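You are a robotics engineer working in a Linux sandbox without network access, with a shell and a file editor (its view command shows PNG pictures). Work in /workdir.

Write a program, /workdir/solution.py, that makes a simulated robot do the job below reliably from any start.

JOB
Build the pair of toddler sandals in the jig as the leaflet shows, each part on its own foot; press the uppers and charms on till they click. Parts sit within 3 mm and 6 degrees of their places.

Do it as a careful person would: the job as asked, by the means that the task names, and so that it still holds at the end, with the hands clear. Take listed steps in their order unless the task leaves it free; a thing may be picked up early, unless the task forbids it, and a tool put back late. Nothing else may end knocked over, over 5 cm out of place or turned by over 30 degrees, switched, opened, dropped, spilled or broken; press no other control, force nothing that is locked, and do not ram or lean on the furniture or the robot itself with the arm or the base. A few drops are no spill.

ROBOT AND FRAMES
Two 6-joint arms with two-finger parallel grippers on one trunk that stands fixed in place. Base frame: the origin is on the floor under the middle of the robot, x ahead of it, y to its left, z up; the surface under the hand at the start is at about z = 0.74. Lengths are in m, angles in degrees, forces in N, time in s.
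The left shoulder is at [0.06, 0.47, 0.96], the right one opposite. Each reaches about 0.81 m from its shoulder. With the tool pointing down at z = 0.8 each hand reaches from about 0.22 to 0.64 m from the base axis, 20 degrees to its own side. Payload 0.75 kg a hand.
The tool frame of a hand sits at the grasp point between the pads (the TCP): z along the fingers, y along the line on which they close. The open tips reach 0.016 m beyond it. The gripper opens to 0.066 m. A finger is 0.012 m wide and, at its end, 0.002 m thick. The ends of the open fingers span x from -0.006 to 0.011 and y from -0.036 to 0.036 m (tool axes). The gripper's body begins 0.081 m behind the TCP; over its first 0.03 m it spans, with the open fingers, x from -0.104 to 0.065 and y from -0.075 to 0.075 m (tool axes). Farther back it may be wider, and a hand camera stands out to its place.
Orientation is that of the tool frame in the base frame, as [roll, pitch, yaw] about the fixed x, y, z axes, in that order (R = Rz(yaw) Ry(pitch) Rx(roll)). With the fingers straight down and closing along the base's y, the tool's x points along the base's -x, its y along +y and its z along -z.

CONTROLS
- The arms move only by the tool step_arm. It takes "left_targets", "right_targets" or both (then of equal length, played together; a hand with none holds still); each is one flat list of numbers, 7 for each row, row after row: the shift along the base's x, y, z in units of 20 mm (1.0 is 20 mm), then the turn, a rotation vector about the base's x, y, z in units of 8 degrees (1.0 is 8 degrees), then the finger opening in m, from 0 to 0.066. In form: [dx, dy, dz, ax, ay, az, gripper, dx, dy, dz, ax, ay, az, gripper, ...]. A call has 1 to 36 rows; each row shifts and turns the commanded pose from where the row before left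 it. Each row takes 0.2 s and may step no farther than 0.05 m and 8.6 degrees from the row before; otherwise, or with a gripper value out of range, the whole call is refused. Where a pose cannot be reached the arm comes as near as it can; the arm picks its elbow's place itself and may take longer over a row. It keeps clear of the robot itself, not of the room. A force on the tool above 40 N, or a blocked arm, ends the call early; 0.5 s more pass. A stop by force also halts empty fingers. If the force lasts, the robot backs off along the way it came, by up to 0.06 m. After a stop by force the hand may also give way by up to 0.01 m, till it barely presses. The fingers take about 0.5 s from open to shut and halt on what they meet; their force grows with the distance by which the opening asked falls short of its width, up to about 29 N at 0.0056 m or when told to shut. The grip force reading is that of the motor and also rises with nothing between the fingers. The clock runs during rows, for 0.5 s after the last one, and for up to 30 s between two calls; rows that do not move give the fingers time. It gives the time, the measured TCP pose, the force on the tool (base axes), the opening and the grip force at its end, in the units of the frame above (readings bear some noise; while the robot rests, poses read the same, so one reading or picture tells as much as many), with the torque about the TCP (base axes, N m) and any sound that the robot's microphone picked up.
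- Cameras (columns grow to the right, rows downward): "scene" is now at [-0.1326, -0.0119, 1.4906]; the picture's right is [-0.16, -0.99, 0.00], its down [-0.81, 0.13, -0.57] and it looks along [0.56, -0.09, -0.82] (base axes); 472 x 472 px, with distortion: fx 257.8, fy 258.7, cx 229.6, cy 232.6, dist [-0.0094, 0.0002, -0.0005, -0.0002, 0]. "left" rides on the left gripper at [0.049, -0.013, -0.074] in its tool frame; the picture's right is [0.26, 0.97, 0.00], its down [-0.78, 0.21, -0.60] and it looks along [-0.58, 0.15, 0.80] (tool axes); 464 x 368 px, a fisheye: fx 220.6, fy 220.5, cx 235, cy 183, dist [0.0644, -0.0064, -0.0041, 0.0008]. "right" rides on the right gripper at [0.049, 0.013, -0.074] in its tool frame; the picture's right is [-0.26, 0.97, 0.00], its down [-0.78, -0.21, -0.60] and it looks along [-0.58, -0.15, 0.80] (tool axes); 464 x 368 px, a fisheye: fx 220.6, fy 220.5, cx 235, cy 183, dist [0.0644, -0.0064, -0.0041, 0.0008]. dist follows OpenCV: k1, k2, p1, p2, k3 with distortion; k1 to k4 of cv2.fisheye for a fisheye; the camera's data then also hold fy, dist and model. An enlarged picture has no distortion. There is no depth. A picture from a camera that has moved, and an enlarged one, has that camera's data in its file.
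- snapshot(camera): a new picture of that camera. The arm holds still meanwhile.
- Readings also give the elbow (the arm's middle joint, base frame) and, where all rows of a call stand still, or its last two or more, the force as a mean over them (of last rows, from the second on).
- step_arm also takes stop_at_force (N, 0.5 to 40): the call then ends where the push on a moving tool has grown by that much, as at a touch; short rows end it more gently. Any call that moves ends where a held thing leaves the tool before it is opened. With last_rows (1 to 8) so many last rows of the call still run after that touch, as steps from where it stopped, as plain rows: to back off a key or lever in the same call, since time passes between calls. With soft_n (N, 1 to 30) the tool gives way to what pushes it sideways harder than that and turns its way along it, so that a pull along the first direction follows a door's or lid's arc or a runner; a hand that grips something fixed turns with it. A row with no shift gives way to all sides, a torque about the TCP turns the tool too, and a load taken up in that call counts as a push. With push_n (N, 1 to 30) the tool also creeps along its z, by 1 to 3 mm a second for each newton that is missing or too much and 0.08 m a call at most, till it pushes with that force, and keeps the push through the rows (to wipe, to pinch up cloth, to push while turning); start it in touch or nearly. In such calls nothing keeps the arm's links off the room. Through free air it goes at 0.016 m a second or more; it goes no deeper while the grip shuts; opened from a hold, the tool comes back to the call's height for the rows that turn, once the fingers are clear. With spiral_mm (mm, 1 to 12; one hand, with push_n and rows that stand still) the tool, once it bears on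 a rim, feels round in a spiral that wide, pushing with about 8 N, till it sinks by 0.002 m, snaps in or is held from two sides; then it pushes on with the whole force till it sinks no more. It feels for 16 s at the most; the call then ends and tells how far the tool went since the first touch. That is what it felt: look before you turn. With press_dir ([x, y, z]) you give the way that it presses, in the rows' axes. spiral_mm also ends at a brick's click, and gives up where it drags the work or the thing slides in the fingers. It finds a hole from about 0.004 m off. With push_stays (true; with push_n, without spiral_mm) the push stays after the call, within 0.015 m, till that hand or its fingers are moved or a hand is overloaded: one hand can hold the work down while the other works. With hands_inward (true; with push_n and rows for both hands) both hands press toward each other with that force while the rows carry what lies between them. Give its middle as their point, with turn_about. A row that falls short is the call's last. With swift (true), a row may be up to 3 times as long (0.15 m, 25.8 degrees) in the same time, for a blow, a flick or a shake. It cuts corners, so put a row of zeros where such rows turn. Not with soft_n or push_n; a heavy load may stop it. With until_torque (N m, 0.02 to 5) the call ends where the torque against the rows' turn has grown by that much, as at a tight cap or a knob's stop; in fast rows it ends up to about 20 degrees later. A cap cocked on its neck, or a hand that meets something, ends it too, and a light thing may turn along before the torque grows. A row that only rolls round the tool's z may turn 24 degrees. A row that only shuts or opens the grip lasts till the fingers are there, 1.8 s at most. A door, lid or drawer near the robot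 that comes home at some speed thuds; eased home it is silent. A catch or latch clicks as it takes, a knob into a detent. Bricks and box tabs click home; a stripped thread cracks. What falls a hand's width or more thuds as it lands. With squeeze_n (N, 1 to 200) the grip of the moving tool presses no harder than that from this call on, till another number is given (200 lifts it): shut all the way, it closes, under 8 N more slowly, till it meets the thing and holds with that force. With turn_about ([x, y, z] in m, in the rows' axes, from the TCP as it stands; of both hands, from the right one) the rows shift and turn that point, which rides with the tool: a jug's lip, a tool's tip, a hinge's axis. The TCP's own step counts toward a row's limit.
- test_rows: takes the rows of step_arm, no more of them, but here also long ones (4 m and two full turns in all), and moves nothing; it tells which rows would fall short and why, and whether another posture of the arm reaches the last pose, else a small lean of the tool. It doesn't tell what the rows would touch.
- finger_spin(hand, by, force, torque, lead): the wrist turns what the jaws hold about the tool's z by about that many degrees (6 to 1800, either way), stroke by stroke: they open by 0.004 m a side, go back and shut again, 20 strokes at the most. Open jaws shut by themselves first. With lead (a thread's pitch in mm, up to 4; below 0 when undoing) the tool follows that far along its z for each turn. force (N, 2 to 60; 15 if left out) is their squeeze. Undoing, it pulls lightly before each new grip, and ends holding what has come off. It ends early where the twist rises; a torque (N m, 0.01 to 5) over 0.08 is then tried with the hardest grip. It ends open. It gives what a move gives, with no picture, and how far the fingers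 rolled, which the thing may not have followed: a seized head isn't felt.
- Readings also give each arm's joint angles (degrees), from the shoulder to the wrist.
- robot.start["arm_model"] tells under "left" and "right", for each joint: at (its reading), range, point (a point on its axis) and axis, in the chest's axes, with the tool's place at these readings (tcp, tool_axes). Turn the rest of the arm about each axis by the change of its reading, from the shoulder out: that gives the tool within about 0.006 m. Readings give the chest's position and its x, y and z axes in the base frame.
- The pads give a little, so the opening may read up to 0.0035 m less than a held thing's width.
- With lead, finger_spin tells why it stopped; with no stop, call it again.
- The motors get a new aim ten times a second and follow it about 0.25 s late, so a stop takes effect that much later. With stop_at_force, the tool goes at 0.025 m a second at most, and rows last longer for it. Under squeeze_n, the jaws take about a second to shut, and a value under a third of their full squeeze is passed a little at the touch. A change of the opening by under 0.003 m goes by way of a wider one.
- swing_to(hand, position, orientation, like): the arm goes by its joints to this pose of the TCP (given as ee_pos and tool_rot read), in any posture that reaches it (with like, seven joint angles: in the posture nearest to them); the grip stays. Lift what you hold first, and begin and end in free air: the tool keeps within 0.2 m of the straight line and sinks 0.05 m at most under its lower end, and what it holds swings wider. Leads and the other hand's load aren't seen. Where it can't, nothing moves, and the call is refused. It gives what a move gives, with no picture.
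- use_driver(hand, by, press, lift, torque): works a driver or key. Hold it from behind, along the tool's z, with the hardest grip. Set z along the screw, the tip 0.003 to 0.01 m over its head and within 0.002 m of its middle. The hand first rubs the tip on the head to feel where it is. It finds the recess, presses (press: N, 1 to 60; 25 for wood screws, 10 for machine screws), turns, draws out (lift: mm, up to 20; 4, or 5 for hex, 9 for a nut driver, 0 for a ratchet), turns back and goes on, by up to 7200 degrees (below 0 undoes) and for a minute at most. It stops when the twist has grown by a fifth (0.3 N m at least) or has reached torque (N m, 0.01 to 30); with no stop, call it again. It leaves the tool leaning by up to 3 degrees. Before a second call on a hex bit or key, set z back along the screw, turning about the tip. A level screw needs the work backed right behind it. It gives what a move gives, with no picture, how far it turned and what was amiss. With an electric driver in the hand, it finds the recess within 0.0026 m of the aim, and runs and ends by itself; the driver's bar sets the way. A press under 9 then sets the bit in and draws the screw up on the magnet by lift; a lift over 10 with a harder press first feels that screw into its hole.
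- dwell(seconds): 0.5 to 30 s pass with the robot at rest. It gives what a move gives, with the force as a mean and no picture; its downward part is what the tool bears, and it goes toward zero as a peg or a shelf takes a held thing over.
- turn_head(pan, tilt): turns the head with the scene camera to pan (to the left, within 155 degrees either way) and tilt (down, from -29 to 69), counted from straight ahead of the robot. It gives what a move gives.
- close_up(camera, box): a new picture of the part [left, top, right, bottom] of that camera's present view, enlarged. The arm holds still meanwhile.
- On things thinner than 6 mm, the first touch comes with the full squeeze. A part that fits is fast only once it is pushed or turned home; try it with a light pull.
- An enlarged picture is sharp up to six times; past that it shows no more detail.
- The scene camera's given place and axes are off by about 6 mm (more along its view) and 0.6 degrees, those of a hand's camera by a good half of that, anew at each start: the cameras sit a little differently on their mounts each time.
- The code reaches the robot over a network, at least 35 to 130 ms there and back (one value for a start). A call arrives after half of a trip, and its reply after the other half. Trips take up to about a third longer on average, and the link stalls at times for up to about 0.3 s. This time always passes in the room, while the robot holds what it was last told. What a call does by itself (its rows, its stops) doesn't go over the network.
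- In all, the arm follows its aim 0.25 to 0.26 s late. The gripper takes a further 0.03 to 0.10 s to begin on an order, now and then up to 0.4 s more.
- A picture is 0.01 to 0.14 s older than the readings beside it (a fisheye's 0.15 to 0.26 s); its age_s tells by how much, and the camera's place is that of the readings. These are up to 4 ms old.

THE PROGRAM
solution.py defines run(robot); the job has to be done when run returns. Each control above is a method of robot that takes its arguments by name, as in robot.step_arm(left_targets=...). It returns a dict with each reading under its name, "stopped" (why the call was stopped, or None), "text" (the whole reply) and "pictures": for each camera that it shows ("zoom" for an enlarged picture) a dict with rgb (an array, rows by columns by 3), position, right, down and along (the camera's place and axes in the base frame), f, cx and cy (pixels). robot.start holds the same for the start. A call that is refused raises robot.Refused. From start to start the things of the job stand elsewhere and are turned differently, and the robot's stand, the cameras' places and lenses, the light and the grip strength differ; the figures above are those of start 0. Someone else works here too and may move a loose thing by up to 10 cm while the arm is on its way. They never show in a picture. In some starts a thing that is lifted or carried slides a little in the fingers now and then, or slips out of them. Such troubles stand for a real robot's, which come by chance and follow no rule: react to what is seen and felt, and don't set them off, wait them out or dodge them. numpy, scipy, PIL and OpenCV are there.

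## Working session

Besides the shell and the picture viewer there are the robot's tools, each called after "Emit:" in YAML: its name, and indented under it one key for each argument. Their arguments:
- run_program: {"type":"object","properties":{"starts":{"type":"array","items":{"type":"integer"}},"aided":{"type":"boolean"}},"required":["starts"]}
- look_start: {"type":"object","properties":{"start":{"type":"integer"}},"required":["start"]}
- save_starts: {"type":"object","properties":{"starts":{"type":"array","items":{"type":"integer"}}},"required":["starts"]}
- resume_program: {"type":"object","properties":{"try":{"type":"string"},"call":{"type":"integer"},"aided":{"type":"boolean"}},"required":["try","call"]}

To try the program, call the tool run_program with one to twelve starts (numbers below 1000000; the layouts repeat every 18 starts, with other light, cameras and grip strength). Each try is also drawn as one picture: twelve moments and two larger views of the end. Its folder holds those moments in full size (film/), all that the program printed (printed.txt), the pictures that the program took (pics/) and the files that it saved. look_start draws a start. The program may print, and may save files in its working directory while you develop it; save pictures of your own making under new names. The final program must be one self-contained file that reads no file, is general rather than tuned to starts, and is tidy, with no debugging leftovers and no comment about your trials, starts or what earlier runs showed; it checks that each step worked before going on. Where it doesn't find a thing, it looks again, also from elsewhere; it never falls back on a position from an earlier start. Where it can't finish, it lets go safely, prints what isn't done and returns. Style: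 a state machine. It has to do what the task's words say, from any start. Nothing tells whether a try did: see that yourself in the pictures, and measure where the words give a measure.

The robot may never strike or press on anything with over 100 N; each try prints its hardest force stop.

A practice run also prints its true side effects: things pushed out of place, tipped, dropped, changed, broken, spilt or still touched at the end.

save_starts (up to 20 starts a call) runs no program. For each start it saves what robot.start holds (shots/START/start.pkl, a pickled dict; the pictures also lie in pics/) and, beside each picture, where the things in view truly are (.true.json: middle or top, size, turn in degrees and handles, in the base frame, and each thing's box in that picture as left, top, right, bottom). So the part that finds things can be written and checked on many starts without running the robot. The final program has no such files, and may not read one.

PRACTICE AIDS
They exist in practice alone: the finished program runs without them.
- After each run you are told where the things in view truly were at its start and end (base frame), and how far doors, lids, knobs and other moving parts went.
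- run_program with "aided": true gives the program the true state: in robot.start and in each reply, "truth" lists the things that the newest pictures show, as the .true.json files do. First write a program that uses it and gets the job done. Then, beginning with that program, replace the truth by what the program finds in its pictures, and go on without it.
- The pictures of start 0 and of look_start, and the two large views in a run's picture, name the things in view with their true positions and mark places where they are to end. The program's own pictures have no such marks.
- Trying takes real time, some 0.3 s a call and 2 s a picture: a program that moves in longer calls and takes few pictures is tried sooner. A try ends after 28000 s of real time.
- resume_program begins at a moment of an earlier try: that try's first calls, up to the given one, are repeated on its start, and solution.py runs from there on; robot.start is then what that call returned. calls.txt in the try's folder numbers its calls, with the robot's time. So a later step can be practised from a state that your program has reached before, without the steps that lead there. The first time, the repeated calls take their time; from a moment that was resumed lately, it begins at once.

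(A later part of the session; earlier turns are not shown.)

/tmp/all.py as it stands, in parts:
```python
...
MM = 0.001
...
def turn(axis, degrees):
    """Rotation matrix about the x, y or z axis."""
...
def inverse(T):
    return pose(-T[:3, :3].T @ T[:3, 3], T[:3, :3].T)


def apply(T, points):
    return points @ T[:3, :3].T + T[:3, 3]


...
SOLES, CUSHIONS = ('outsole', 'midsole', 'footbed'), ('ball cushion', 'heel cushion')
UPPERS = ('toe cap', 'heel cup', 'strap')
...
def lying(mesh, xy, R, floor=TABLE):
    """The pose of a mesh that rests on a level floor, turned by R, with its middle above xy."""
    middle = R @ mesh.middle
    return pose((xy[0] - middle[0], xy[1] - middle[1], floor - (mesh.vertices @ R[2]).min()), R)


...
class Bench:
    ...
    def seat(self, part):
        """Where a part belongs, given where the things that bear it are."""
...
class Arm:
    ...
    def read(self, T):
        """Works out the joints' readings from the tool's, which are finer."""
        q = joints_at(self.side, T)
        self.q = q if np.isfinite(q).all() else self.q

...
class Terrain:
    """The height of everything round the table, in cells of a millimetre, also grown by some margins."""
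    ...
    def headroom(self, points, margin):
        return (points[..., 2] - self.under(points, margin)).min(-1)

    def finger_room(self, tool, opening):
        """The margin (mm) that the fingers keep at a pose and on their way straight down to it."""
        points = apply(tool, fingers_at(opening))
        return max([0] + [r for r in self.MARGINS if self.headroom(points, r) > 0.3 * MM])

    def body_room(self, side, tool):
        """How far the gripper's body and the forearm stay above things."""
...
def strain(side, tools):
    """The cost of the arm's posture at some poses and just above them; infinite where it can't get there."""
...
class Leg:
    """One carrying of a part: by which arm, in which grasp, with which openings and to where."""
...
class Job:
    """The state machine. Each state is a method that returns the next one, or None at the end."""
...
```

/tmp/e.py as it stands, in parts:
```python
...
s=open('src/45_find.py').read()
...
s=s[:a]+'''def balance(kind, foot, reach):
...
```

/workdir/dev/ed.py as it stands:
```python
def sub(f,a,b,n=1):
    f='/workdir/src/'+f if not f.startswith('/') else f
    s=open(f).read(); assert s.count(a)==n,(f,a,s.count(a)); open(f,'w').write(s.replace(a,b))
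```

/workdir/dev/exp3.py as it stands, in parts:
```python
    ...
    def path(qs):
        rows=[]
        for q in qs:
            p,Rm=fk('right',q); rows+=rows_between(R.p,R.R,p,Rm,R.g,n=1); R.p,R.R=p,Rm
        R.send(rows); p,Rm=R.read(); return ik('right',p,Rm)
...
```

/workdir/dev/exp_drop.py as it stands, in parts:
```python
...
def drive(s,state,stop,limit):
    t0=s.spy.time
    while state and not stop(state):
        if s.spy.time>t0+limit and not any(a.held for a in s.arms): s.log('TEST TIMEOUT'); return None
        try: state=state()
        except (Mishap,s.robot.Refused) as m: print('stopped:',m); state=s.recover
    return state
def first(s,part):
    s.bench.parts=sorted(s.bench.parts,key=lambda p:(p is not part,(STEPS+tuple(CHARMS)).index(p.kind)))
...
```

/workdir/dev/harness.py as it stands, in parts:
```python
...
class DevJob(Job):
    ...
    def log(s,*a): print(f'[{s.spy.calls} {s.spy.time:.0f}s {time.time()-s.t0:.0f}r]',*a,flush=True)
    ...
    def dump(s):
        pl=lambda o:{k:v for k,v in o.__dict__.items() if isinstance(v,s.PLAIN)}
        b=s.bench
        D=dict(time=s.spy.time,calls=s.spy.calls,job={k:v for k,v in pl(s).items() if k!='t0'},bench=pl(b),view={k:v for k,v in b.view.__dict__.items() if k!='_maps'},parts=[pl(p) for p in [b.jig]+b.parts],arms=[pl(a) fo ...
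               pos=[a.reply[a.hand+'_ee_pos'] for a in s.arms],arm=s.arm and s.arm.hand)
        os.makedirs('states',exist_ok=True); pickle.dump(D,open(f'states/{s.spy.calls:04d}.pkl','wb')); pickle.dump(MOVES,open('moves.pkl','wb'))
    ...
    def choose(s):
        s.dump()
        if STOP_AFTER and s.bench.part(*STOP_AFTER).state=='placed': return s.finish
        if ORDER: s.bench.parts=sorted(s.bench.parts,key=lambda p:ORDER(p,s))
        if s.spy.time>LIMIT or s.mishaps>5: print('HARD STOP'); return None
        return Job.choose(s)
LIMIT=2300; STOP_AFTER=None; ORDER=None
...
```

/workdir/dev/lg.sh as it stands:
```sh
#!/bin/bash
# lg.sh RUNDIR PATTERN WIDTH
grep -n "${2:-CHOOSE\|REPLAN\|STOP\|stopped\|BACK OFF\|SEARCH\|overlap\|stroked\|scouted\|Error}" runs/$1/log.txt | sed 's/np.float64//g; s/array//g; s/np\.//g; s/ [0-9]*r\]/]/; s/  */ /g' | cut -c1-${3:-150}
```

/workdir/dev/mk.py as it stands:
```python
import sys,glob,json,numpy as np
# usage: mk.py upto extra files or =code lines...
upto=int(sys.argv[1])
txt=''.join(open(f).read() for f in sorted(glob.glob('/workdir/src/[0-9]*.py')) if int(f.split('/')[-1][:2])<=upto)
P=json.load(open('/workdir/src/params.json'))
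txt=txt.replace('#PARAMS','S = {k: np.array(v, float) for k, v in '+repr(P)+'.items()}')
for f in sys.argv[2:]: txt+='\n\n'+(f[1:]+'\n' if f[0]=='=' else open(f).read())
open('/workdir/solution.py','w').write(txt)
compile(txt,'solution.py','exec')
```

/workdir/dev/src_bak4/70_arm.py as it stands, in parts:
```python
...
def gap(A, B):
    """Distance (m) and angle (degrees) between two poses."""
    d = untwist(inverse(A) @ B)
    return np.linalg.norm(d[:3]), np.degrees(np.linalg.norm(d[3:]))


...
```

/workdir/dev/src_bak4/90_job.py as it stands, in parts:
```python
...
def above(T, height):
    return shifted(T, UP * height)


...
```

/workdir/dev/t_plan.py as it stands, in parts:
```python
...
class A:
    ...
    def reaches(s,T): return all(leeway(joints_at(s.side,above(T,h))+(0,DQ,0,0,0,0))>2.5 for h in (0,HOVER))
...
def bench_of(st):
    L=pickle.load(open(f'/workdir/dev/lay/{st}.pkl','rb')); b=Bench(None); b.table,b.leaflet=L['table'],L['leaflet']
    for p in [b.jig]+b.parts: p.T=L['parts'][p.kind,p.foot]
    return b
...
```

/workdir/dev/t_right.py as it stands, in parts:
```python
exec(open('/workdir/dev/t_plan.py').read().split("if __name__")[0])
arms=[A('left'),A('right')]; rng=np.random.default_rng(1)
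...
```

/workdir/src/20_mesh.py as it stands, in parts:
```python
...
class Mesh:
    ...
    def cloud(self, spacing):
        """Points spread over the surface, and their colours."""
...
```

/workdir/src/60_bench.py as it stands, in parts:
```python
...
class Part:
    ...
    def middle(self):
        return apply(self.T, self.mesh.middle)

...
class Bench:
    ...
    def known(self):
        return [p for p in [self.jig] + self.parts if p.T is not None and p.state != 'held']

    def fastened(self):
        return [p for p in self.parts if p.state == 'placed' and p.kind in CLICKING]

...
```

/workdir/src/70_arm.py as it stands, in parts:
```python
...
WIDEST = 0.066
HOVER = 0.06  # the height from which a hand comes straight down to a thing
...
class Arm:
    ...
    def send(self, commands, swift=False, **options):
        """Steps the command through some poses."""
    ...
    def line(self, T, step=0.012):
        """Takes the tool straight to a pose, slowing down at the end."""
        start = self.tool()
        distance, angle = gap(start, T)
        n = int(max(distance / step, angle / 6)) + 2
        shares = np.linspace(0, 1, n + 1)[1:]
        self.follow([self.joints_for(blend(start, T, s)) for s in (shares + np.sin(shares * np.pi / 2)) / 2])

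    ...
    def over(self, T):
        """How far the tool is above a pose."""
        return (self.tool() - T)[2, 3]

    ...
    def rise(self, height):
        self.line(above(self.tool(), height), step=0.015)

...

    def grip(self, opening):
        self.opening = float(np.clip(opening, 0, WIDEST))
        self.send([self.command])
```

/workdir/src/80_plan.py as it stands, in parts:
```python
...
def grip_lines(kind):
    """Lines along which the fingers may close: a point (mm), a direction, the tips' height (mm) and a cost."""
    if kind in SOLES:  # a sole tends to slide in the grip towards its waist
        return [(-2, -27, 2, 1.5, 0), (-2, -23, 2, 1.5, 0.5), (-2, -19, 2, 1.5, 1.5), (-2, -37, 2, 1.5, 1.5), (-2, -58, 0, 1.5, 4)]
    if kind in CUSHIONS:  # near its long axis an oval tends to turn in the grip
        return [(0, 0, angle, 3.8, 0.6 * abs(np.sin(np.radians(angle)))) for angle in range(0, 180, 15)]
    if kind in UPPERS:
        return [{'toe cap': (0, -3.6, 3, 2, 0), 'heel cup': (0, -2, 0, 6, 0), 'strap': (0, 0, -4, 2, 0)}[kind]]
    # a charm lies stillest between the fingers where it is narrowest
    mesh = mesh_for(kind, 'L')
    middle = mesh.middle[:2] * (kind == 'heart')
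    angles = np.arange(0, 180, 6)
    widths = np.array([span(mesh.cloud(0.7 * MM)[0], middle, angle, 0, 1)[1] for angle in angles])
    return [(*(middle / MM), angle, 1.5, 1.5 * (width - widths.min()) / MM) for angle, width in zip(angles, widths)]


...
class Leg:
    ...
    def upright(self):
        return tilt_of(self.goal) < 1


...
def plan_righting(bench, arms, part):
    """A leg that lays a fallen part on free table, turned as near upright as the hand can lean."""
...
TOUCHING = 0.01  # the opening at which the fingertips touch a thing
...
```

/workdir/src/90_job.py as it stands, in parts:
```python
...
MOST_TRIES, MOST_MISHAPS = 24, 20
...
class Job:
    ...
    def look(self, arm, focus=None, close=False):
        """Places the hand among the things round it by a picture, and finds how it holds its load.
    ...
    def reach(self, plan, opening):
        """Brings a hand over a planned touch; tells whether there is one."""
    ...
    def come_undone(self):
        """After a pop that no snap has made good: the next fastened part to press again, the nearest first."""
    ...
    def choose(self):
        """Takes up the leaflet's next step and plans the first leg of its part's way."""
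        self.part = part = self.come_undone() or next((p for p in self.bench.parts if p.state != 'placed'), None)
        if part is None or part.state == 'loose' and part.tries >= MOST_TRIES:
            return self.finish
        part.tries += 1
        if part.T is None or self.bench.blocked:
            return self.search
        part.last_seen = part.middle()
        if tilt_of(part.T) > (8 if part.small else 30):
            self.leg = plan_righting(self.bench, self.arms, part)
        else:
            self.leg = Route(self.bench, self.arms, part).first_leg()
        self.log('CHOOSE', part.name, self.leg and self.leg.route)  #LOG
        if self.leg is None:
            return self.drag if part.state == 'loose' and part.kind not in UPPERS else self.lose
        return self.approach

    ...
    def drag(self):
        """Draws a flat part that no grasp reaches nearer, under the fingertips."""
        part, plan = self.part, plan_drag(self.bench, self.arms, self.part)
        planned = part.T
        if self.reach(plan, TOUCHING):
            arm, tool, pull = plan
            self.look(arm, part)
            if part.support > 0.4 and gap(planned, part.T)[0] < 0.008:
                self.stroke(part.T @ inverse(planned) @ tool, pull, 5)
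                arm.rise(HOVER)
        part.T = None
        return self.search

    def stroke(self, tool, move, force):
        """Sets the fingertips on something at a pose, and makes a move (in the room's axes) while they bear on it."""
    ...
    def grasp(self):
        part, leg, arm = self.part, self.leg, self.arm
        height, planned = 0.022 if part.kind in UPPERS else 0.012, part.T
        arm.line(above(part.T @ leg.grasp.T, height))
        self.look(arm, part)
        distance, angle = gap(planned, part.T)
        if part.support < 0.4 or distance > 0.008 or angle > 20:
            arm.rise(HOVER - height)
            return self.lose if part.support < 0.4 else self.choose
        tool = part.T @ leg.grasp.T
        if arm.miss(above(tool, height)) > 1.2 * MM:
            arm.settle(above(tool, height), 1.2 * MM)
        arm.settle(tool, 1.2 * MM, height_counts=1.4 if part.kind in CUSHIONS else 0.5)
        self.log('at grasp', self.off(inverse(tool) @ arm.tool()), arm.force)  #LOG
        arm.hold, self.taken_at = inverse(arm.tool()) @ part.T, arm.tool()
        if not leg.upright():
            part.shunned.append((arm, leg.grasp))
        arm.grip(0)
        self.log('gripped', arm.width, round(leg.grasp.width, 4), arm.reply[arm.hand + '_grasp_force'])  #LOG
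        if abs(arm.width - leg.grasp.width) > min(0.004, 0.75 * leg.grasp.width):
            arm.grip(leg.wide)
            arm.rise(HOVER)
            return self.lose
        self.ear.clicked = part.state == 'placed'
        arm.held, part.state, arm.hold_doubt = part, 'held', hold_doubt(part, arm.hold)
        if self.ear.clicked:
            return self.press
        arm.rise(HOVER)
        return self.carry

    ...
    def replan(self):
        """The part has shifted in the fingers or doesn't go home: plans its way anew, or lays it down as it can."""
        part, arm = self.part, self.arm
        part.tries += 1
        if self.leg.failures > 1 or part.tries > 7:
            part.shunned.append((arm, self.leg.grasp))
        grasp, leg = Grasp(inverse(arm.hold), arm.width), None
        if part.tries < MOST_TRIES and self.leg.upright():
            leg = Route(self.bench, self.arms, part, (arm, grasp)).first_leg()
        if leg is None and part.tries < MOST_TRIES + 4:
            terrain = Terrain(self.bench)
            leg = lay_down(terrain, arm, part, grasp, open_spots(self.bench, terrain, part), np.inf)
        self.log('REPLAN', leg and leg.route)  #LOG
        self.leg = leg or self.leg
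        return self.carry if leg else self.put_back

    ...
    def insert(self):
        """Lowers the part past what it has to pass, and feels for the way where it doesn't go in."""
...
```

```bash
cd /workdir; python3 - <<'EOF'
import sys; sys.path.insert(0,'/workdir/dev')
from ed import sub
sub('70_arm.py','''    def grip(self, opening):
        self.opening = float(np.clip(opening, 0, WIDEST))
        self.send([self.command])
''','''    def grip(self, opening, squeeze=200):
        self.opening = float(np.clip(opening, 0, WIDEST))
        self.send([self.command], squeeze_n=squeeze)
''')
sub('80_plan.py','(0, 0, angle, 3.8, 0.6','(0, 0, angle, 3.3, 0.6')
sub('90_job.py','''        self.log('at grasp',''','''        if part.kind in CUSHIONS and arm.over(tool) > 0.5 * MM:  # a pinch on its rounded upper edge would shoot it off
            arm.line(above(tool, -0.4 * MM))
        self.log('at grasp', round(arm.over(tool) / MM, 1),''')
sub('90_job.py','''        arm.grip(0)
        self.log('gripped\'''','''        if part.kind in CUSHIONS:
            arm.grip(0, squeeze=6)
        arm.grip(0)
        self.log('gripped\'''')
sub('90_job.py','''        self.part = part = self.come_undone() or next((p for p in self.bench.parts if p.state != 'placed'), None)
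''','''        self.part = part = self.come_undone() or self.bench.due()
''')
sub('90_job.py','''            return self.drag if part.state == 'loose' and part.kind not in UPPERS else self.lose
''','''            return self.choose if part.state == 'placed' else self.clear_away if part.kind in UPPERS else self.drag
''')
sub('90_job.py','''        if self.reach(plan, TOUCHING):
            arm, tool, pull = plan
            self.look(arm, part)
            if part.support > 0.4 and gap(planned, part.T)[0] < 0.008:
                self.stroke(part.T @ inverse(planned) @ tool, pull, 5)
                arm.rise(HOVER)
        part.T = None
        return self.search
''','''        if not self.reach(plan, TOUCHING):
            return self.clear_away
        arm, tool, pull = plan
        self.look(arm, part)
        if part.support > 0.4 and gap(planned, part.T)[0] < 0.008:
            self.stroke(part.T @ inverse(planned) @ tool, pull, 5)
            arm.rise(HOVER)
        part.T = None
        return self.search

    def clear_away(self):
        """Where a second look has shown no way to take a part either, lays a loose one that crowds it elsewhere."""
        bench, part = self.bench, self.part
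        bench.blocked.append(part.middle())
        for other in bench.crowding(part) if part.misses else ():
            self.leg = plan_righting(bench, self.arms, other)
            self.log('CLEAR', other.name, self.leg and self.leg.route)  #LOG
            if self.leg:
                self.part, other.last_seen = other, other.middle()
                return self.approach
        return self.lose
''')
sub('90_job.py','''        if part.tries < MOST_TRIES and self.leg.upright():
''','''        if part.tries < MOST_TRIES and self.leg.upright() and part is self.bench.due():
''')
sub('60_bench.py','''    def fastened(self):
''','''    def due(self):
        """The part whose turn it is."""
        return next((p for p in self.parts if p.state != 'placed'), None)

    def crowding(self, part):
        """The loose parts that lie close beside or over a part, the nearest first."""
        points = apply(part.T, part.mesh.cloud(4 * MM)[0])
        others = [p for p in self.known() if p.state == 'loose' and p not in (part, self.jig) and p.middle()[2] > points[:, 2].min()]
        room = {p: np.linalg.norm(apply(p.T, p.mesh.cloud(4 * MM)[0])[:, None, :2] - points[::5, :2], axis=2).min() for p in others}
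        return sorted((p for p in others if room[p] < 0.02), key=room.get)

    def fastened(self):
''')
EOF
grep -n "def cloud" -A22 src/20_mesh.py; cat dev/t_right.py | head -50; cat dev/st.py
```

```text
101:    def cloud(self, spacing):
102-        """Points spread over the surface, and their colours."""
103-        corners = self.vertices[self.faces]
104-        area = np.linalg.norm(np.cross(corners[:, 1] - corners[:, 0], corners[:, 2] - corners[:, 0]), axis=1) / 2
105-        chance = np.random.default_rng(0)
106-        face = chance.choice(len(area), int(6 * area.sum() / spacing ** 2), p=area / area.sum())
107-        points = np.einsum('nk,nkj->nj', chance.dirichlet((1, 1, 1), len(face)), corners[face])
108-        _, first = np.unique(np.round(points / spacing) @ (1, 1e3, 1e6), return_index=True)
109-        return points[first], self.colours[face[first]]
exec(open('/workdir/dev/t_plan.py').read().split("if __name__")[0])
arms=[A('left'),A('right')]; rng=np.random.default_rng(1)
for st in (2,7):
  b=bench_of(st)
  for p in b.parts:
    if p.T is None: p.T=b.seat(p)
  for kind,foot in (('toe cap','R'),('strap','L'),('heel cup','L'),('star','L'),('ball cushion','L')):
    p=b.part(kind,foot); keep=p.T; lies=toppled_lies(*p.shape)
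    if kind=='star': lies=lies[:2]+[turn('y',180)]
    if kind=='ball cushion': lies=lies[:2]
    spots=open_spots(b,Terrain(b,without=p),p)
    for R in lies:
        out=[]; t0=time.time()
        for _ in range(3):
            xy=[s for s,c in spots if c<1 and 0.3<s[0]<0.55]; xy=xy[rng.integers(len(xy))]
            p.T=lying(p.mesh,xy,turn('z',rng.uniform(0,360))@R)
            leg=plan_righting(b,arms,p); out.append(leg and (leg.route[3],round(leg.route[5]*1e3),round(float(leg.grasp.T[0,1]),2)))
        print(st,kind,round(tilt_of(R)),'x-slope',round(R[2,0],2),out,round((time.time()-t0)/3,1),flush=True)
    p.T=keep
  p=b.part('midsole','L'); p.state='held'
  for lean in (-60,-45,53,70):
    g=[g for g in grasps_for(*p.shape) if abs(np.degrees(np.arcsin(g.T[2,0]))-22)<1][0]
    g=Grasp(g.T@pose((0,0,.012))@pose(R=turn('y',lean-22))@pose((0,0,-.012)),g.width); t0=time.time(); ter=Terrain(b)
    leg=lay_down(ter,arms[0],p,g,open_spots(b,ter,p),180); print('slid',lean,leg and leg.route,round(time.time()-t0,1))
for shape in (('toe cap','L'),('strap','L'),('heel cup','L'),('star','L'),('midsole','L')):
    print(shape,[(a,round(tumble(*shape,turn('x',a))[0]),round(tumble(*shape,turn('x',a))[1]*1e3)) for a in (-96,-70,-54,-42,-33,-20,20,33,42,54,70,96)])
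import sys,re,glob,numpy as np
# per-part insertion summary
rows={}
for run in sys.argv[1:]:
  for f in sorted(glob.glob(f'/workdir/runs/{run}*/log.txt')):
    part=None; ev=[]
    for l in open(f):
        m=re.search(r'CHOOSE (\w+) ([\w ]+?) (\[|None)',l)
        if m: part=(m[2],m[1][0])
        m=re.search(r'\] (probed|wiggled|lowered|press \d+) \[([^\]]*)\]',l)
        if m: v=np.array(m[2].split(),float); ev.append(f"{m[1][0]}{m[1][6:] if m[1].startswith('press') else ''}({v[0]:.1f},{v[1]:.1f},{v[2]:.1f})")
        if 'heard' in l and 'TEXT' in l: ev.append(l.split('heard:')[1].strip().upper())
        if 'REPLAN' in l: ev.append('REPLAN')
        if 'STOP' in l: ev.append('SLIP' if 'left the tool' in l else 'FORCE')
        m=re.search(r'INSPECT .* placed \[([^\]]*)\] ([\d.]+)',l)
        if m:
            v=np.array(m[1].split(),float); rows.setdefault(part[0],[]).append(f"{f.split('/')[-2][4:]:8s}{part[1]} "+' '.join(ev)[:230]+' => '+' '.join(f'{x:.1f}' for x in v)+f' s{m[2]}'); ev=[]
for k,v in rows.items():
    print(k); print('\n'.join('  '+x for x in v))
```

```bash
cd /workdir; cat > dev/exp_d.py <<'EOF'
def cover(s,kind):
    b=s.bench; order=list(b.parts)
    part=min((b.part(kind,f) for f in 'LR'),key=lambda p:abs(p.middle()[0]-0.38)+abs(abs(p.middle()[1])-0.2)); first(s,part); s.log('TEST cover',part.name)
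    if drive(s,s.choose,lambda st:st==s.carry,200) is None: b.parts=order; return
    arm=s.arm; options=[]; cloud=part.mesh.cloud(1.5*MM)[0]
    for target in [p for p in b.parts if p.kind in CUSHIONS]:
        ter=Terrain(b,without=target); full=Terrain(b)
        for yaw in range(0,360,15):
            for dy in (0,-8,8,-16,16,-24,24):
                R=turn('z',yaw); goal=lying(part.mesh,target.middle()[:2]+R[:2,1]*dy*MM,R); tool=goal@inverse(arm.hold); c=strain(arm.side,tool)
                pts=apply(goal,cloud)
                if np.isfinite(c) and ter.headroom(pts,3)>-MM and full.headroom(pts,2)>-MM and full.finger_room(tool,s.leg.wide)>1 and full.body_room(arm.side,tool)>0.01 and arm.reaches(tool): options.append((c+abs(dy)/4,goal,target.name))
    if options:
        _,goal,name=min(options,key=lambda o:o[0]); s.log('   covering',name)
    else: goal=part.T; s.log('   no cover pose')
    s.leg=Leg(arm,s.leg.grasp,s.leg.wide,s.leg.wide,goal,False); s.leg.route=['cover']
    drive(s,s.carry,lambda st:st==s.choose,100); b.parts=order; part.tries=0
def _c(s):
    if not hasattr(s,'begun'):
        s.begun=True; cover(s,('toe cap','heel cup','strap')[int(abs(s.bench.jig.T[0,3])*1e4)%3])
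    s.dump()
    if s.spy.time>LIMIT or s.mishaps>8: print('HARD STOP'); return None
    return Job.choose(s)
DevJob.choose=_c
EOF
python3 dev/mk.py 99 dev/harness.py dev/exp_drop.py dev/exp_d.py "=LIMIT=3000"; head -30 dev/t_plan.py; cat > /tmp/t.py <<'EOF'
exec(open('/workdir/dev/t_plan.py').read().split("if __name__")[0])
arms=[A('left'),A('right')]
for st in (1,2,7):
  b=bench_of(st)
  for p in b.parts:
    if p.T is None: p.T=b.seat(p)
  for kind in UPPERS:
    for foot in 'LR':
      u=b.part(kind,foot); p=b.part('heel cushion','L'); keep=p.T
      p.T=lying(p.mesh,u.middle()[:2],np.eye(3)); t0=time.time()
      c=b.crowding(p); b.blocked=[p.middle()]
      leg=plan_righting(b,arms,c[0]); print(st,u.name,u.middle()[:2],[o.name for o in c],leg and leg.route,leg and leg.upright(),round(time.time()-t0,1)); p.T=keep; b.blocked=[]
EOF
python3 /tmp/t.py
```

```text
exec(open('/workdir/dev/lib.py').read())
class A:
    def __init__(s,h): s.hand,s.side=h,SIDES[h]
    def reaches(s,T): return all(leeway(joints_at(s.side,above(T,h))+(0,DQ,0,0,0,0))>2.5 for h in (0,HOVER))
DQ=0
def bench_of(st):
    L=pickle.load(open(f'/workdir/dev/lay/{st}.pkl','rb')); b=Bench(None); b.table,b.leaflet=L['table'],L['leaflet']
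    for p in [b.jig]+b.parts: p.T=L['parts'][p.kind,p.foot]
    return b
def why(b,arms,p):
    ter=Terrain(b,without=p); out=[]
    for name,Ts in (('src',[p.T]),('dst',b.seats(p))):
        n=[0,0,0]
        for a in arms:
            for g in grasps_for(*p.shape):
                for T in Ts:
                    if not np.isfinite(strain(a.side,T@g.T)): continue
                    n[0]+=1
                    if ter.body_room(a.side,T@g.T)>0.006:
                        n[1]+=1; n[2]+=bool(np.isfinite(clearance_cost(ter,a,T@g.T,g.width,2*(name=='dst'))[0]))
        out.append(f'{name}{n}')
    return f"{p.name} {np.round(p.T[:2,3],2)} {yaw_of(p.T):.0f} "+' '.join(out)
if __name__=='__main__':
  arms=[A('left'),A('right')]
  for st in map(int,sys.argv[2:]):
    b=bench_of(st); out=[]; t0=time.time(); print('start',st,'jig',b.jig.T[:2,3],round(yaw_of(b.jig.T)))
    for p in b.parts:
        if p.T is None: p.T=b.seat(p); continue
        leg=Route(b,arms,p).first_leg()
        if leg is None: print('  NONE',st,why(b,arms,p))
1 left toe cap [ 0.4  -0.27] ['left toe cap'] ['righting', 'right', 0, 0, array([ 0.46, -0.35]), 0.0613] True 2.2
1 right toe cap [0.39 0.35] ['right toe cap'] ['righting', 'left', 0, 0, array([0.36, 0.25]), 0.0614] True 1.1
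1 left heel cup [ 0.35 -0.06] ['left heel cup'] ['righting', 'right', 0, 0, array([ 0.46, -0.35]), 0.0492] True 1.0
1 right heel cup [0.58 0.39] ['right heel cup'] ['righting', 'left', 0, 0, array([0.38, 0.23]), 0.0491] True 0.9
1 left strap [0.3 0.1] ['left strap'] ['righting', 'left', 0, 0, array([0.46, 0.49]), 0.0589] True 0.5
1 right strap [ 0.41 -0.53] ['right strap'] ['righting', 'right', 0, 0, array([ 0.46, -0.34]), 0.059] True 0.8
2 left toe cap [ 0.32 -0.38] ['left toe cap'] ['righting', 'right', 0, 0, array([ 0.36, -0.54]), 0.0613] True 1.0
2 right toe cap [0.38 0.14] ['right toe cap'] ['righting', 'left', 0, 0, array([0.35, 0.29]), 0.0614] True 0.9
2 left heel cup [ 0.41 -0.37] ['left heel cup'] ['righting', 'right', 0, 0, array([ 0.35, -0.54]), 0.0491] True 0.9
2 right heel cup [0.37 0.05] ['right heel cup'] ['righting', 'left', 0, 0, array([0.46, 0.24]), 0.0491] True 0.9
2 left strap [0.3  0.06] ['left strap'] ['righting', 'left', 0, 0, array([0.46, 0.24]), 0.0589] True 0.5
2 right strap [ 0.36 -0.66] ['right strap'] ['righting', 'right', 0, 0, array([ 0.35, -0.54]), 0.059] True 0.5
7 left toe cap [ 0.5  -0.46] ['left toe cap'] ['righting', 'right', 0, 0, array([ 0.55, -0.53]), 0.0613] True 1.1
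7 right toe cap [0.37 0.19] ['right toe cap'] ['righting', 'left', 0, 0, array([0.36, 0.27]), 0.0614] True 0.8
7 left heel cup [ 0.41 -0.38] ['left heel cup'] ['righting', 'right', 0, 0, array([ 0.55, -0.54]), 0.0492] True 0.9
7 right heel cup [0.38 0.09] ['right heel cup'] ['righting', 'left', 0, 0, array([0.35, 0.27]), 0.0491] True 0.8
7 left strap [0.55 0.32] ['left strap'] ['righting', 'left', 0, 0, array([0.36, 0.27]), 0.0589] True 0.5
7 right strap [ 0.65 -0.65] ['right strap'] ['righting', 'right', 0, 0, array([ 0.35, -0.5 ]), 0.0595] True 0.5
```

Emit:
run_program:
  starts: [30,33,52,35]
  aided: true

```text
start 30: the program ran to its end; ended at 2227 s after 1142 calls; force stops 0; side effects: none; picture: runs/030_start30/film.png
truly, at the start (base frame, m): left outsole middle [0.58, 0.175, 0.755], turned -88.0 degrees; left midsole middle [0.697, -0.288, 0.744], turned -86.0 degrees; left footbed middle [0.58, 0.365, 0.744], turned -87.0 degrees; heel cushion middle [0.447, 0.273, 0.744], turned 67.0 degrees; ball cushion middle [0.364, -0.13, 0.744], turned -157.0 degrees; right outsole middle [0.498, -0.471, 0.755], turned 172.0 degrees; right midsole middle [0.586, 0.27, 0.744], turned -83.0 degrees; right footbed middle [0.552, -0.195, 0.744], turned -86.0 degrees; heel cushion middle [0.501, -0.281, 0.744], turned 22.0 degrees; ball cushion middle [0.415, -0.18, 0.744], turned 83.0 degrees; left toe cap middle [0.406, -0.426, 0.757], turned -178.0 degrees; clover charm middle [0.346, -0.378, 0.744], turned -169.0 degrees; left instep strap middle [0.658, 0.46, 0.762], turned -169.0 degrees; star charm middle [0.428, 0.441, 0.744], turned 97.0 degrees; left heel cup middle [0.403, -0.292, 0.76], turned -33.0 degrees; right toe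 cap middle [0.409, 0.354, 0.757], turned 3.0 degrees
truly, at the end (base frame, m): left footbed middle [0.558, 0.046, 0.77], turned -91.0 degrees; right outsole middle [0.559, -0.066, 0.765], turned -90.0 degrees; right midsole middle [0.56, -0.065, 0.762], turned -90.0 degrees; right footbed middle [0.56, -0.066, 0.77], turned -90.0 degrees; left toe cap middle [0.619, 0.045, 0.791], turned -90.0 degrees; left instep strap middle [0.565, 0.046, 0.797], turned -91.0 degrees; left heel cup middle [0.505, 0.047, 0.794], turned -92.0 degrees; right toe cap middle [0.619, -0.065, 0.791], turned -90.0 degrees; right instep strap middle [0.565, -0.066, 0.797], turned -90.0 degrees; heart charm middle [0.565, -0.067, 0.819], turned -90.0 degrees; right heel cup middle [0.506, -0.066, 0.794], turned -89.0 degrees; charm pack middle [0.41, 0.815, 0.749], turned -6.0 degrees; balm tin middle [0.4, 0.92, 0.749], turned -90.0 degrees
both sandals are built

start 33: the program ran to its end; ended at 910 s after 572 calls; force stops 0; side effects: none; picture: runs/030_start33/film.png
truly, at the start (base frame, m): left outsole middle [0.51, 0.018, 0.755], turned 106.0 degrees; left midsole middle [0.548, -0.437, 0.744], turned -89.0 degrees; left footbed middle [0.526, 0.213, 0.744], turned -91.0 degrees; heel cushion middle [0.39, 0.214, 0.744], turned -74.0 degrees; ball cushion middle [0.339, -0.123, 0.744], turned 125.0 degrees; right outsole middle [0.663, -0.558, 0.755], turned -72.0 degrees; right midsole middle [0.533, 0.128, 0.744], turned -89.0 degrees; right footbed middle [0.533, -0.331, 0.744], turned -89.0 degrees; heel cushion middle [0.319, -0.277, 0.744], turned 166.0 degrees; ball cushion middle [0.335, -0.219, 0.744], turned 22.0 degrees; left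 toe cap middle [0.373, -0.426, 0.757], turned -36.0 degrees; clover charm middle [0.308, -0.578, 0.744], turned 43.0 degrees; left instep strap middle [0.333, 0.139, 0.762], turned -123.0 degrees; star charm middle [0.644, 0.203, 0.744], turned 132.0 degrees; left heel cup middle [0.339, -0.346, 0.76], turned 90.0 degrees; right toe cap middle [0.341, 0.315, 0.757], turned -66.0 degrees
truly, at the end (base frame, m): left outsole middle [0.509, -0.104, 0.765], turned -91.0 degrees; left midsole middle [0.509, -0.103, 0.762], turned -91.0 degrees; left footbed middle [0.526, 0.213, 0.744], turned -91.0 degrees; heel cushion middle [0.39, 0.214, 0.744], turned -74.0 degrees; ball cushion middle [0.538, -0.104, 0.762], turned -90.0 degrees; right outsole middle [0.51, -0.216, 0.765], turned -90.0 degrees; right midsole middle [0.51, -0.216, 0.762], turned -90.0 degrees; right footbed middle [0.533, -0.331, 0.744], turned -89.0 degrees; heel cushion middle [0.457, -0.102, 0.762], turned 91.0 degrees; ball cushion middle [0.539, -0.217, 0.762], turned 89.0 degrees; left toe cap middle [0.373, -0.426, 0.757], turned -36.0 degrees; clover charm middle [0.308, -0.578, 0.744], turned 43.0 degrees; left instep strap middle [0.389, 0.215, 0.762], turned 120.0 degrees; left heel cup middle [0.339, -0.346, 0.76], turned 90.0 degrees; right toe cap middle [0.341, 0.315, 0.757], turned -66.0 degrees; flower charm middle [0.28, 0.257, 0.744], turned 111.0 degrees
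not done: right heel cushion, left footbed, right footbed, left toe cap, right toe cap, left heel cup, right heel cup, left strap, right strap, left clover, left star, right flower, right heart

start 52: the program ran to its end; ended at 1500 s after 756 calls; force stops 0; side effects: none; picture: runs/030_start52/film.png
truly, at the start (base frame, m): left outsole middle [0.491, 0.029, 0.755], turned -90.0 degrees; left midsole middle [0.569, -0.546, 0.744], turned 177.0 degrees; left footbed middle [0.523, 0.32, 0.744], turned 47.0 degrees; heel cushion middle [0.242, 0.09, 0.744], turned 60.0 degrees; ball cushion middle [0.451, 0.117, 0.744], turned 41.0 degrees; right outsole middle [0.368, -0.643, 0.755], turned 83.0 degrees; right midsole middle [0.573, 0.144, 0.744], turned -65.0 degrees; right footbed middle [0.461, -0.326, 0.744], turned -94.0 degrees; heel cushion middle [0.249, 0.005, 0.744], turned 125.0 degrees; ball cushion middle [0.281, -0.141, 0.744], turned -157.0 degrees; left toe cap middle [0.284, -0.41, 0.757], turned 143.0 degrees; clover charm middle [0.425, -0.39, 0.744], turned -101.0 degrees; left instep strap middle [0.298, -0.071, 0.762], turned -18.0 degrees; star charm middle [0.258, 0.16, 0.744], turned 125.0 degrees; left heel cup middle [0.278, -0.314, 0.76], turned 178.0 degrees; right toe cap middle [0.326, 0.283, 0.757], turned 165.0 degrees
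truly, at the end (base frame, m): left outsole middle [0.461, -0.104, 0.765], turned -90.0 degrees; left midsole middle [0.46, -0.104, 0.762], turned -89.0 degrees; left footbed middle [0.461, -0.104, 0.77], turned -90.0 degrees; right outsole middle [0.459, -0.216, 0.765], turned -89.0 degrees; right midsole middle [0.46, -0.216, 0.762], turned -89.0 degrees; right footbed middle [0.459, -0.216, 0.77], turned -89.0 degrees; left toe cap middle [0.521, -0.104, 0.791], turned -89.0 degrees; clover charm middle [0.512, -0.104, 0.808], turned 90.0 degrees; left instep strap middle [0.467, -0.103, 0.797], turned -89.0 degrees; star charm middle [0.466, -0.103, 0.819], turned 126.0 degrees; left heel cup middle [0.407, -0.104, 0.794], turned -90.0 degrees; right toe cap middle [0.519, -0.214, 0.791], turned -88.0 degrees; flower charm middle [0.51, -0.214, 0.808], turned -88.0 degrees; right instep strap middle [0.465, -0.216, 0.797], turned -89.0 degrees; heart charm middle [0.465, -0.217, 0.819], turned -88.0 degrees; right heel cup middle [0.406, -0.217, 0.794], turned -88.0 degrees
both sandals are built

start 35: the program ran to its end; ended at 664 s after 436 calls; force stops 0; side effects: none; picture: runs/030_start35/film.png
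truly, at the start (base frame, m): left outsole middle [0.58, 0.166, 0.755], turned -80.0 degrees; left midsole middle [0.674, -0.306, 0.744], turned 90.0 degrees; left footbed middle [0.605, 0.419, 0.744], turned 178.0 degrees; heel cushion middle [0.373, 0.133, 0.744], turned -142.0 degrees; ball cushion middle [0.471, -0.191, 0.744], turned -1.0 degrees; right outsole middle [0.649, -0.438, 0.755], turned -125.0 degrees; right midsole middle [0.587, 0.285, 0.744], turned -86.0 degrees; right footbed middle [0.584, -0.191, 0.744], turned -96.0 degrees; heel cushion middle [0.484, -0.346, 0.744], turned 170.0 degrees; ball cushion middle [0.452, 0.158, 0.744], turned 72.0 degrees; left toe cap middle [0.517, -0.292, 0.757], turned -3.0 degrees; clover charm middle [0.376, 0.067, 0.744], turned 15.0 degrees; left instep strap middle [0.487, 0.492, 0.762], turned -164.0 degrees; star charm middle [0.378, 0.37, 0.744], turned -116.0 degrees; left heel cup middle [0.355, -0.104, 0.76], turned 49.0 degrees; right toe cap middle [0.409, 0.46, 0.757], turned -72.0 degrees
truly, at the end (base frame, m): left outsole middle [0.559, 0.046, 0.765], turned -90.0 degrees; left midsole middle [0.559, 0.046, 0.762], turned -90.0 degrees; left footbed middle [0.605, 0.419, 0.744], turned 178.0 degrees; heel cushion middle [0.373, 0.133, 0.744], turned -142.0 degrees; right outsole middle [0.56, -0.066, 0.765], turned -90.0 degrees; right midsole middle [0.402, 0.323, 0.744], turned -84.0 degrees; right footbed middle [0.584, -0.191, 0.744], turned -96.0 degrees; heel cushion middle [0.484, -0.346, 0.744], turned 170.0 degrees; ball cushion middle [0.452, 0.158, 0.744], turned 72.0 degrees; left toe cap middle [0.47, -0.191, 0.757], turned -149.0 degrees; clover charm middle [0.375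, 0.067, 0.744], turned 15.0 degrees; left instep strap middle [0.487, 0.492, 0.762], turned -164.0 degrees; star charm middle [0.541, 0.248, 0.744], turned -114.0 degrees; left heel cup middle [0.355, -0.104, 0.76], turned 49.0 degrees; right toe cap middle [0.409, 0.46, 0.757], turned -72.0 degrees; flower charm middle [0.434, 0.396, 0.744], turned -29.0 degrees
not done: right midsole, left ball cushion, right ball cushion, left heel cushion, right heel cushion, left footbed, right footbed, left toe cap, right toe cap, left heel cup, right heel cup, left strap, right strap, left clover, left star, right flower, right heart
```

```bash
cd /workdir; P="CHOOSE\|REPLAN\|STOP\|stopped\|BACK OFF\|SEARCH\|CLEAR\|scouted\|Error\|cover\|HARD"; dev/lg.sh 030_start35 "$P" 190 | head -70; echo; dev/lg.sh 030_start33 "$P" 170 | head -80
```

```text
9:[51 58s] TEST cover left toe cap
10:[51 58s] CHOOSE left toe cap [('right', 22, 1.7, [0.53, -0.3], 61), ('right', 22, 1.8, [0.35, -0.02], 61), ('left', 22, 1.7, [0.35, -0.02], 61), ('left', 22, 1.8, [0.61, 0.37], 61)]
20:[59 76s] covering right ball cushion
27:[67 91s] CHOOSE left outsole [('left', 36, 0.8, [0.59, 0.17], 48), ('left', 36, 1.0, [0.57, 0.05], 48)]
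46:[92 137s] CHOOSE right outsole [('right', 30, 0.7, [0.66, -0.44], 48), ('right', 30, 0.8, [0.57, -0.06], 48)]
68:[119 189s] scouted [ 0.63 -0.06 0.76] ((0.6), (0.36), False_, 0, ([ 0.58, -0.06, 0.77])) true-est [-19.73 -3.29 1.83] yaw -3.5 tilt 1
87:[124 195s] SEARCH missing ['right outsole']
90:[126 201s] scouted [ 0.62 -0.06 0.76] ((0.65), (0.43), False_, 0, ([ 0.58, -0.06, 0.77])) true-est [-20.98 -2.12 -7.17] yaw -3.1 tilt 1
91:[126 201s] CHOOSE right outsole [('right', 30, 0.8, [0.58, -0.06], 48), ('right', 30, 0.8, [0.57, -0.06], 48)]
114:[136 219s] SEARCH missing ['right outsole']
117:[138 225s] scouted [ 0.62 -0.06 0.76] ((0.59), (0.36), False_, 0, ([ 0.58, -0.06, 0.77])) true-est [-21.15 -1.89 -7.18] yaw -3.0 tilt 1
118:[138 225s] CHOOSE right outsole [('right', 30, 0.8, [0.58, -0.06], 48), ('right', 30, 0.8, [0.57, -0.06], 48)]
144:[153 251s] SEARCH missing ['right outsole']
147:[155 257s] scouted [ 0.62 -0.06 0.76] ((0.61), (0.43), True, 2, ([ 0.58, -0.06, 0.77])) true-est [-20.89 -2.63 -5.75] yaw -4.1 tilt 0
148:[155 257s] CHOOSE right outsole [('right', 30, 0.8, [0.58, -0.06], 48), ('right', 30, 0.8, [0.57, -0.06], 48)]
157:NEW KEYS {'stopped in row 8 (right hand)': 'the held thing left the tool; the commanded pose is now the measured one'}
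158: [166] STOP stopped in row 8 (right hand): the held thing left the tool; the commanded pose is now the measured one
159:stopped: stopped in row 8 (right hand): the held thing left the tool; the commanded pose is now the measured one
163:[172 293s] CHOOSE left midsole [('right', 36, 0.8, [0.69, -0.3], 48), ('right', 36, 1.2, [0.39, 0.0], 48), ('left', 22, 1.7, [0.39, 0.0], 48), ('left', 22, 1.5, [0.57, 0.05], 48)]
178:[189 328s] CHOOSE left midsole [('left', 22, 1.7, [0.39, 0.0], 48), ('left', 22, 1.5, [0.57, 0.05], 48)]
186:NEW KEYS {'stopped in row 11 (left hand)': 'the held thing left the tool; the commanded pose is now the measured one'}
187: [199] STOP stopped in row 11 (left hand): the held thing left the tool; the commanded pose is now the measured one
188:stopped: stopped in row 11 (left hand): the held thing left the tool; the commanded pose is now the measured one
206:[207 360s] SEARCH missing []
207:[207 360s] CHOOSE left midsole [('left', 30, 0.6, [0.44, 0.0], 48), ('left', 30, 0.7, [0.57, 0.05], 48)]
218:[218 384s] REPLAN ['righting', 'left', 0, 8, ([0.44, 0.33]), 0.0479]
225:[226 402s] CHOOSE left midsole [('left', 30, 0.4, [0.45, 0.33], 48), ('left', 30, 0.7, [0.57, 0.05], 48)]
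243:[253 454s] BACK OFF 1
257:[272 486s] CHOOSE right midsole None
279:[286 514s] SEARCH missing []
280:[286 514s] CHOOSE right midsole None
302:[300 539s] SEARCH missing []
303:[300 539s] CHOOSE right midsole None
325:[314 565s] SEARCH missing []
326:[314 565s] CHOOSE right midsole None
343:[319 565s] SEARCH missing []
344:[319 565s] CHOOSE right midsole None
345:[319 565s] CLEAR left star ['righting', 'left', 0, 0, ([0.55, 0.25]), 0.0207]
378:[346 611s] SEARCH missing []
379:[346 611s] CHOOSE right midsole None
396:[351 611s] SEARCH missing []
397:[351 611s] CHOOSE right midsole None
414:[356 611s] SEARCH missing []
415:[356 611s] CHOOSE right midsole None
432:[361 611s] SEARCH missing []
433:[361 611s] CHOOSE right midsole None
450:[366 611s] SEARCH missing []
451:[366 611s] CHOOSE right midsole None
468:[371 611s] SEARCH missing []
469:[371 611s] CHOOSE right midsole None
486:[376 611s] SEARCH missing []
487:[376 611s] CHOOSE right midsole None
504:[381 611s] SEARCH missing []
505:[381 611s] CHOOSE right midsole None
522:[386 611s] SEARCH missing []
523:[386 611s] CHOOSE right midsole None
540:[391 611s] SEARCH missing []
541:[391 611s] CHOOSE right midsole None
558:[396 611s] SEARCH missing []
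559:[396 611s] CHOOSE right midsole None
576:[401 611s] SEARCH missing []
577:[401 611s] CHOOSE right midsole None
594:[406 611s] SEARCH missing []
595:[406 611s] CHOOSE right midsole None
612:[411 611s] SEARCH missing []
613:[411 611s] CHOOSE right midsole None
630:[416 611s] SEARCH missing []
631:[416 611s] CHOOSE right midsole None
648:[421 611s] SEARCH missing []
649:[421 611s] CHOOSE right midsole None

9:[53 59s] TEST cover left strap
10:[53 59s] CHOOSE left strap [('left', 12, 1.1, [0.33, 0.14], 58), ('left', 12, 0.6, [0.53, 0.21], 58)]
33:[62 74s] SEARCH missing []
34:[62 74s] CHOOSE left strap [('left', 12, 0.8, [0.33, 0.24], 58), ('left', 12, 1.0, [0.53, 0.21], 58)]
44:[72 95s] covering right heel cushion
51:[80 109s] CHOOSE left outsole [('right', 36, 2.0, [0.5, 0.02], 48), ('right', 36, 0.5, [0.46, -0.54], 48), ('right', 30, 0.7, [0.46, -0.54], 48), ('right', 30, 0.7, [0
66:[99 150s] CHOOSE left outsole [('right', 30, 0.7, [0.46, -0.54], 48), ('right', 30, 0.7, [0.5, -0.11], 48)]
86:[123 192s] CHOOSE right outsole [('right', 22, 0.7, [0.66, -0.56], 48), ('right', 22, 0.7, [0.5, -0.22], 48)]
106:[149 243s] CHOOSE left midsole [('right', 0, 1.1, [0.54, -0.44], 48), ('right', 0, 1.1, [0.5, -0.1], 48)]
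126:[179 297s] CHOOSE right midsole [('left', 22, 0.4, [0.53, 0.13], 48), ('left', 22, 0.4, [0.3, 0.11], 48), ('right', 22, 0.4, [0.3, 0.11], 48), ('right', 22, 0.5, [0.5
140:[195 332s] CHOOSE right midsole [('right', 22, 0.4, [0.3, 0.1], 48), ('right', 22, 0.5, [0.5, -0.22], 48)]
162:[224 391s] CHOOSE left ball cushion [('right', 28, 0.4, [0.33, -0.12], 27), ('right', 28, 0.4, [0.53, -0.11], 27)]
195:[257 457s] CHOOSE right ball cushion [('right', 22, 0.4, [0.33, -0.22], 27), ('right', 22, 0.4, [0.53, -0.22], 27)]
200:[260 463s] CHOOSE right ball cushion [('right', 22, 0.4, [0.33, -0.22], 27), ('right', 22, 0.4, [0.53, -0.22], 27)]
232:[291 523s] CHOOSE left heel cushion [('right', 22, 0.7, [0.31, -0.28], 25), ('right', 22, 0.7, [0.45, -0.11], 25)]
265:[323 584s] CHOOSE right heel cushion [('left', 28, 2.8, [0.38, 0.21], 25), ('left', 28, 0.7, [0.28, 0.1], 25), ('right', 22, 0.6, [0.28, 0.1], 24), ('right', 22, 1.3,
286:[337 606s] SEARCH missing []
287:[337 606s] CHOOSE right heel cushion [('left', 28, 1.4, [0.38, 0.21], 25), ('left', 28, 0.7, [0.28, 0.1], 25), ('right', 22, 0.6, [0.28, 0.1], 24), ('right', 22, 1.3,
304:[346 617s] SEARCH missing []
305:[346 617s] CHOOSE right heel cushion [('left', 28, 2.8, [0.38, 0.21], 25), ('left', 28, 0.7, [0.28, 0.1], 25), ('right', 22, 0.6, [0.28, 0.1], 24), ('right', 22, 1.3,
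326:[359 635s] SEARCH missing []
327:[359 635s] CHOOSE right heel cushion [('left', 28, 2.8, [0.38, 0.21], 26), ('left', 28, 0.7, [0.43, 0.03], 26), ('right', 28, 0.7, [0.43, 0.03], 25), ('right', 28, 0.
344:[368 646s] SEARCH missing []
345:[368 646s] CHOOSE right heel cushion [('left', 28, 2.8, [0.38, 0.21], 25), ('left', 28, 0.7, [0.28, 0.1], 25), ('right', 22, 0.6, [0.28, 0.1], 24), ('right', 22, 1.3,
366:[381 664s] SEARCH missing []
367:[381 664s] CHOOSE right heel cushion [('left', 28, 2.8, [0.38, 0.21], 25), ('left', 28, 0.7, [0.28, 0.1], 25), ('right', 22, 0.6, [0.28, 0.1], 24), ('right', 22, 1.3,
384:[390 675s] SEARCH missing []
385:[390 675s] CHOOSE right heel cushion [('left', 28, 2.8, [0.38, 0.21], 25), ('left', 28, 0.7, [0.28, 0.1], 25), ('right', 22, 0.6, [0.28, 0.1], 24), ('right', 22, 1.3,
402:[399 686s] SEARCH missing []
403:[399 686s] CHOOSE right heel cushion [('left', 28, 2.8, [0.38, 0.21], 25), ('left', 28, 0.7, [0.28, 0.1], 25), ('right', 22, 0.6, [0.28, 0.1], 24), ('right', 22, 1.3,
424:[412 704s] SEARCH missing []
425:[412 704s] CHOOSE right heel cushion [('left', 28, 2.8, [0.38, 0.21], 26), ('left', 28, 0.7, [0.43, 0.03], 26), ('right', 28, 0.7, [0.43, 0.03], 25), ('right', 28, 0.
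442:[421 715s] SEARCH missing []
443:[421 715s] CHOOSE right heel cushion [('left', 28, 2.8, [0.38, 0.21], 25), ('left', 28, 0.7, [0.28, 0.1], 25), ('right', 22, 0.6, [0.28, 0.1], 24), ('right', 22, 1.3,
464:[434 733s] SEARCH missing []
465:[434 733s] CHOOSE right heel cushion [('left', 28, 2.8, [0.38, 0.21], 25), ('left', 28, 0.7, [0.28, 0.1], 25), ('right', 22, 0.6, [0.28, 0.1], 24), ('right', 22, 1.3,
482:[443 744s] SEARCH missing []
483:[443 744s] CHOOSE right heel cushion [('left', 28, 10.3, [0.38, 0.21], 26), ('left', 28, 0.7, [0.43, 0.03], 26), ('right', 28, 0.7, [0.43, 0.03], 25), ('right', 28, 0
500:[452 755s] SEARCH missing []
501:[452 755s] CHOOSE right heel cushion [('left', 28, 2.8, [0.38, 0.21], 25), ('left', 28, 0.7, [0.28, 0.1], 25), ('right', 22, 0.6, [0.28, 0.1], 24), ('right', 22, 1.3,
518:[461 766s] SEARCH missing []
519:[461 766s] CHOOSE right heel cushion [('left', 28, 2.8, [0.38, 0.21], 25), ('left', 28, 0.7, [0.28, 0.1], 25), ('right', 22, 0.6, [0.28, 0.1], 24), ('right', 22, 1.3,
536:[470 778s] SEARCH missing []
537:[470 778s] CHOOSE right heel cushion [('left', 28, 2.8, [0.38, 0.21], 26), ('left', 28, 0.7, [0.43, 0.03], 26), ('right', 28, 0.7, [0.43, 0.03], 25), ('right', 28, 0.
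554:[479 789s] SEARCH missing []
555:[479 789s] CHOOSE right heel cushion [('left', 28, 2.8, [0.38, 0.21], 25), ('left', 28, 0.7, [0.28, 0.1], 25), ('right', 22, 0.6, [0.28, 0.1], 24), ('right', 22, 1.3,
576:[492 806s] SEARCH missing []
577:[492 806s] CHOOSE right heel cushion [('left', 28, 2.8, [0.38, 0.21], 25), ('left', 28, 0.7, [0.28, 0.1], 25), ('right', 22, 0.6, [0.28, 0.1], 24), ('right', 22, 1.3,
594:[501 818s] SEARCH missing []
595:[501 818s] CHOOSE right heel cushion [('left', 28, 2.8, [0.38, 0.21], 25), ('left', 28, 0.7, [0.28, 0.1], 25), ('right', 22, 0.6, [0.28, 0.1], 24), ('right', 22, 1.3,
612:[510 829s] SEARCH missing []
613:[510 829s] CHOOSE right heel cushion [('left', 28, 2.8, [0.38, 0.21], 25), ('left', 28, 0.7, [0.28, 0.1], 25), ('right', 22, 0.6, [0.28, 0.1], 24), ('right', 22, 1.3,
630:[519 840s] SEARCH missing []
631:[519 840s] CHOOSE right heel cushion [('left', 28, 2.8, [0.38, 0.21], 25), ('left', 28, 0.7, [0.28, 0.1], 25), ('right', 22, 0.6, [0.28, 0.1], 24), ('right', 22, 1.3,
652:[532 858s] SEARCH missing []
653:[532 858s] CHOOSE right heel cushion [('left', 28, 2.8, [0.38, 0.21], 25), ('left', 28, 0.7, [0.28, 0.1], 25), ('right', 22, 0.6, [0.28, 0.1], 24), ('right', 22, 1.3,
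670:[541 869s] SEARCH missing []
671:[541 869s] CHOOSE right heel cushion [('left', 28, 2.8, [0.38, 0.21], 25), ('left', 28, 0.7, [0.28, 0.1], 25), ('right', 22, 0.6, [0.28, 0.1], 24), ('right', 22, 1.3,
692:[554 887s] SEARCH missing []
693:[554 887s] CHOOSE right heel cushion [('left', 22, 2.8, [0.38, 0.21], 25), ('left', 22, 0.7, [0.28, 0.07], 25), ('right', 28, 0.7, [0.28, 0.07], 25), ('right', 28, 0.
710:[563 898s] SEARCH missing []
711:[563 898s] CHOOSE right heel cushion [('left', 28, 2.8, [0.38, 0.21], 25), ('left', 28, 0.7, [0.28, 0.1], 25), ('right', 22, 0.6, [0.28, 0.1], 24), ('right', 22, 1.3,
728:[572 909s] SEARCH missing []
```

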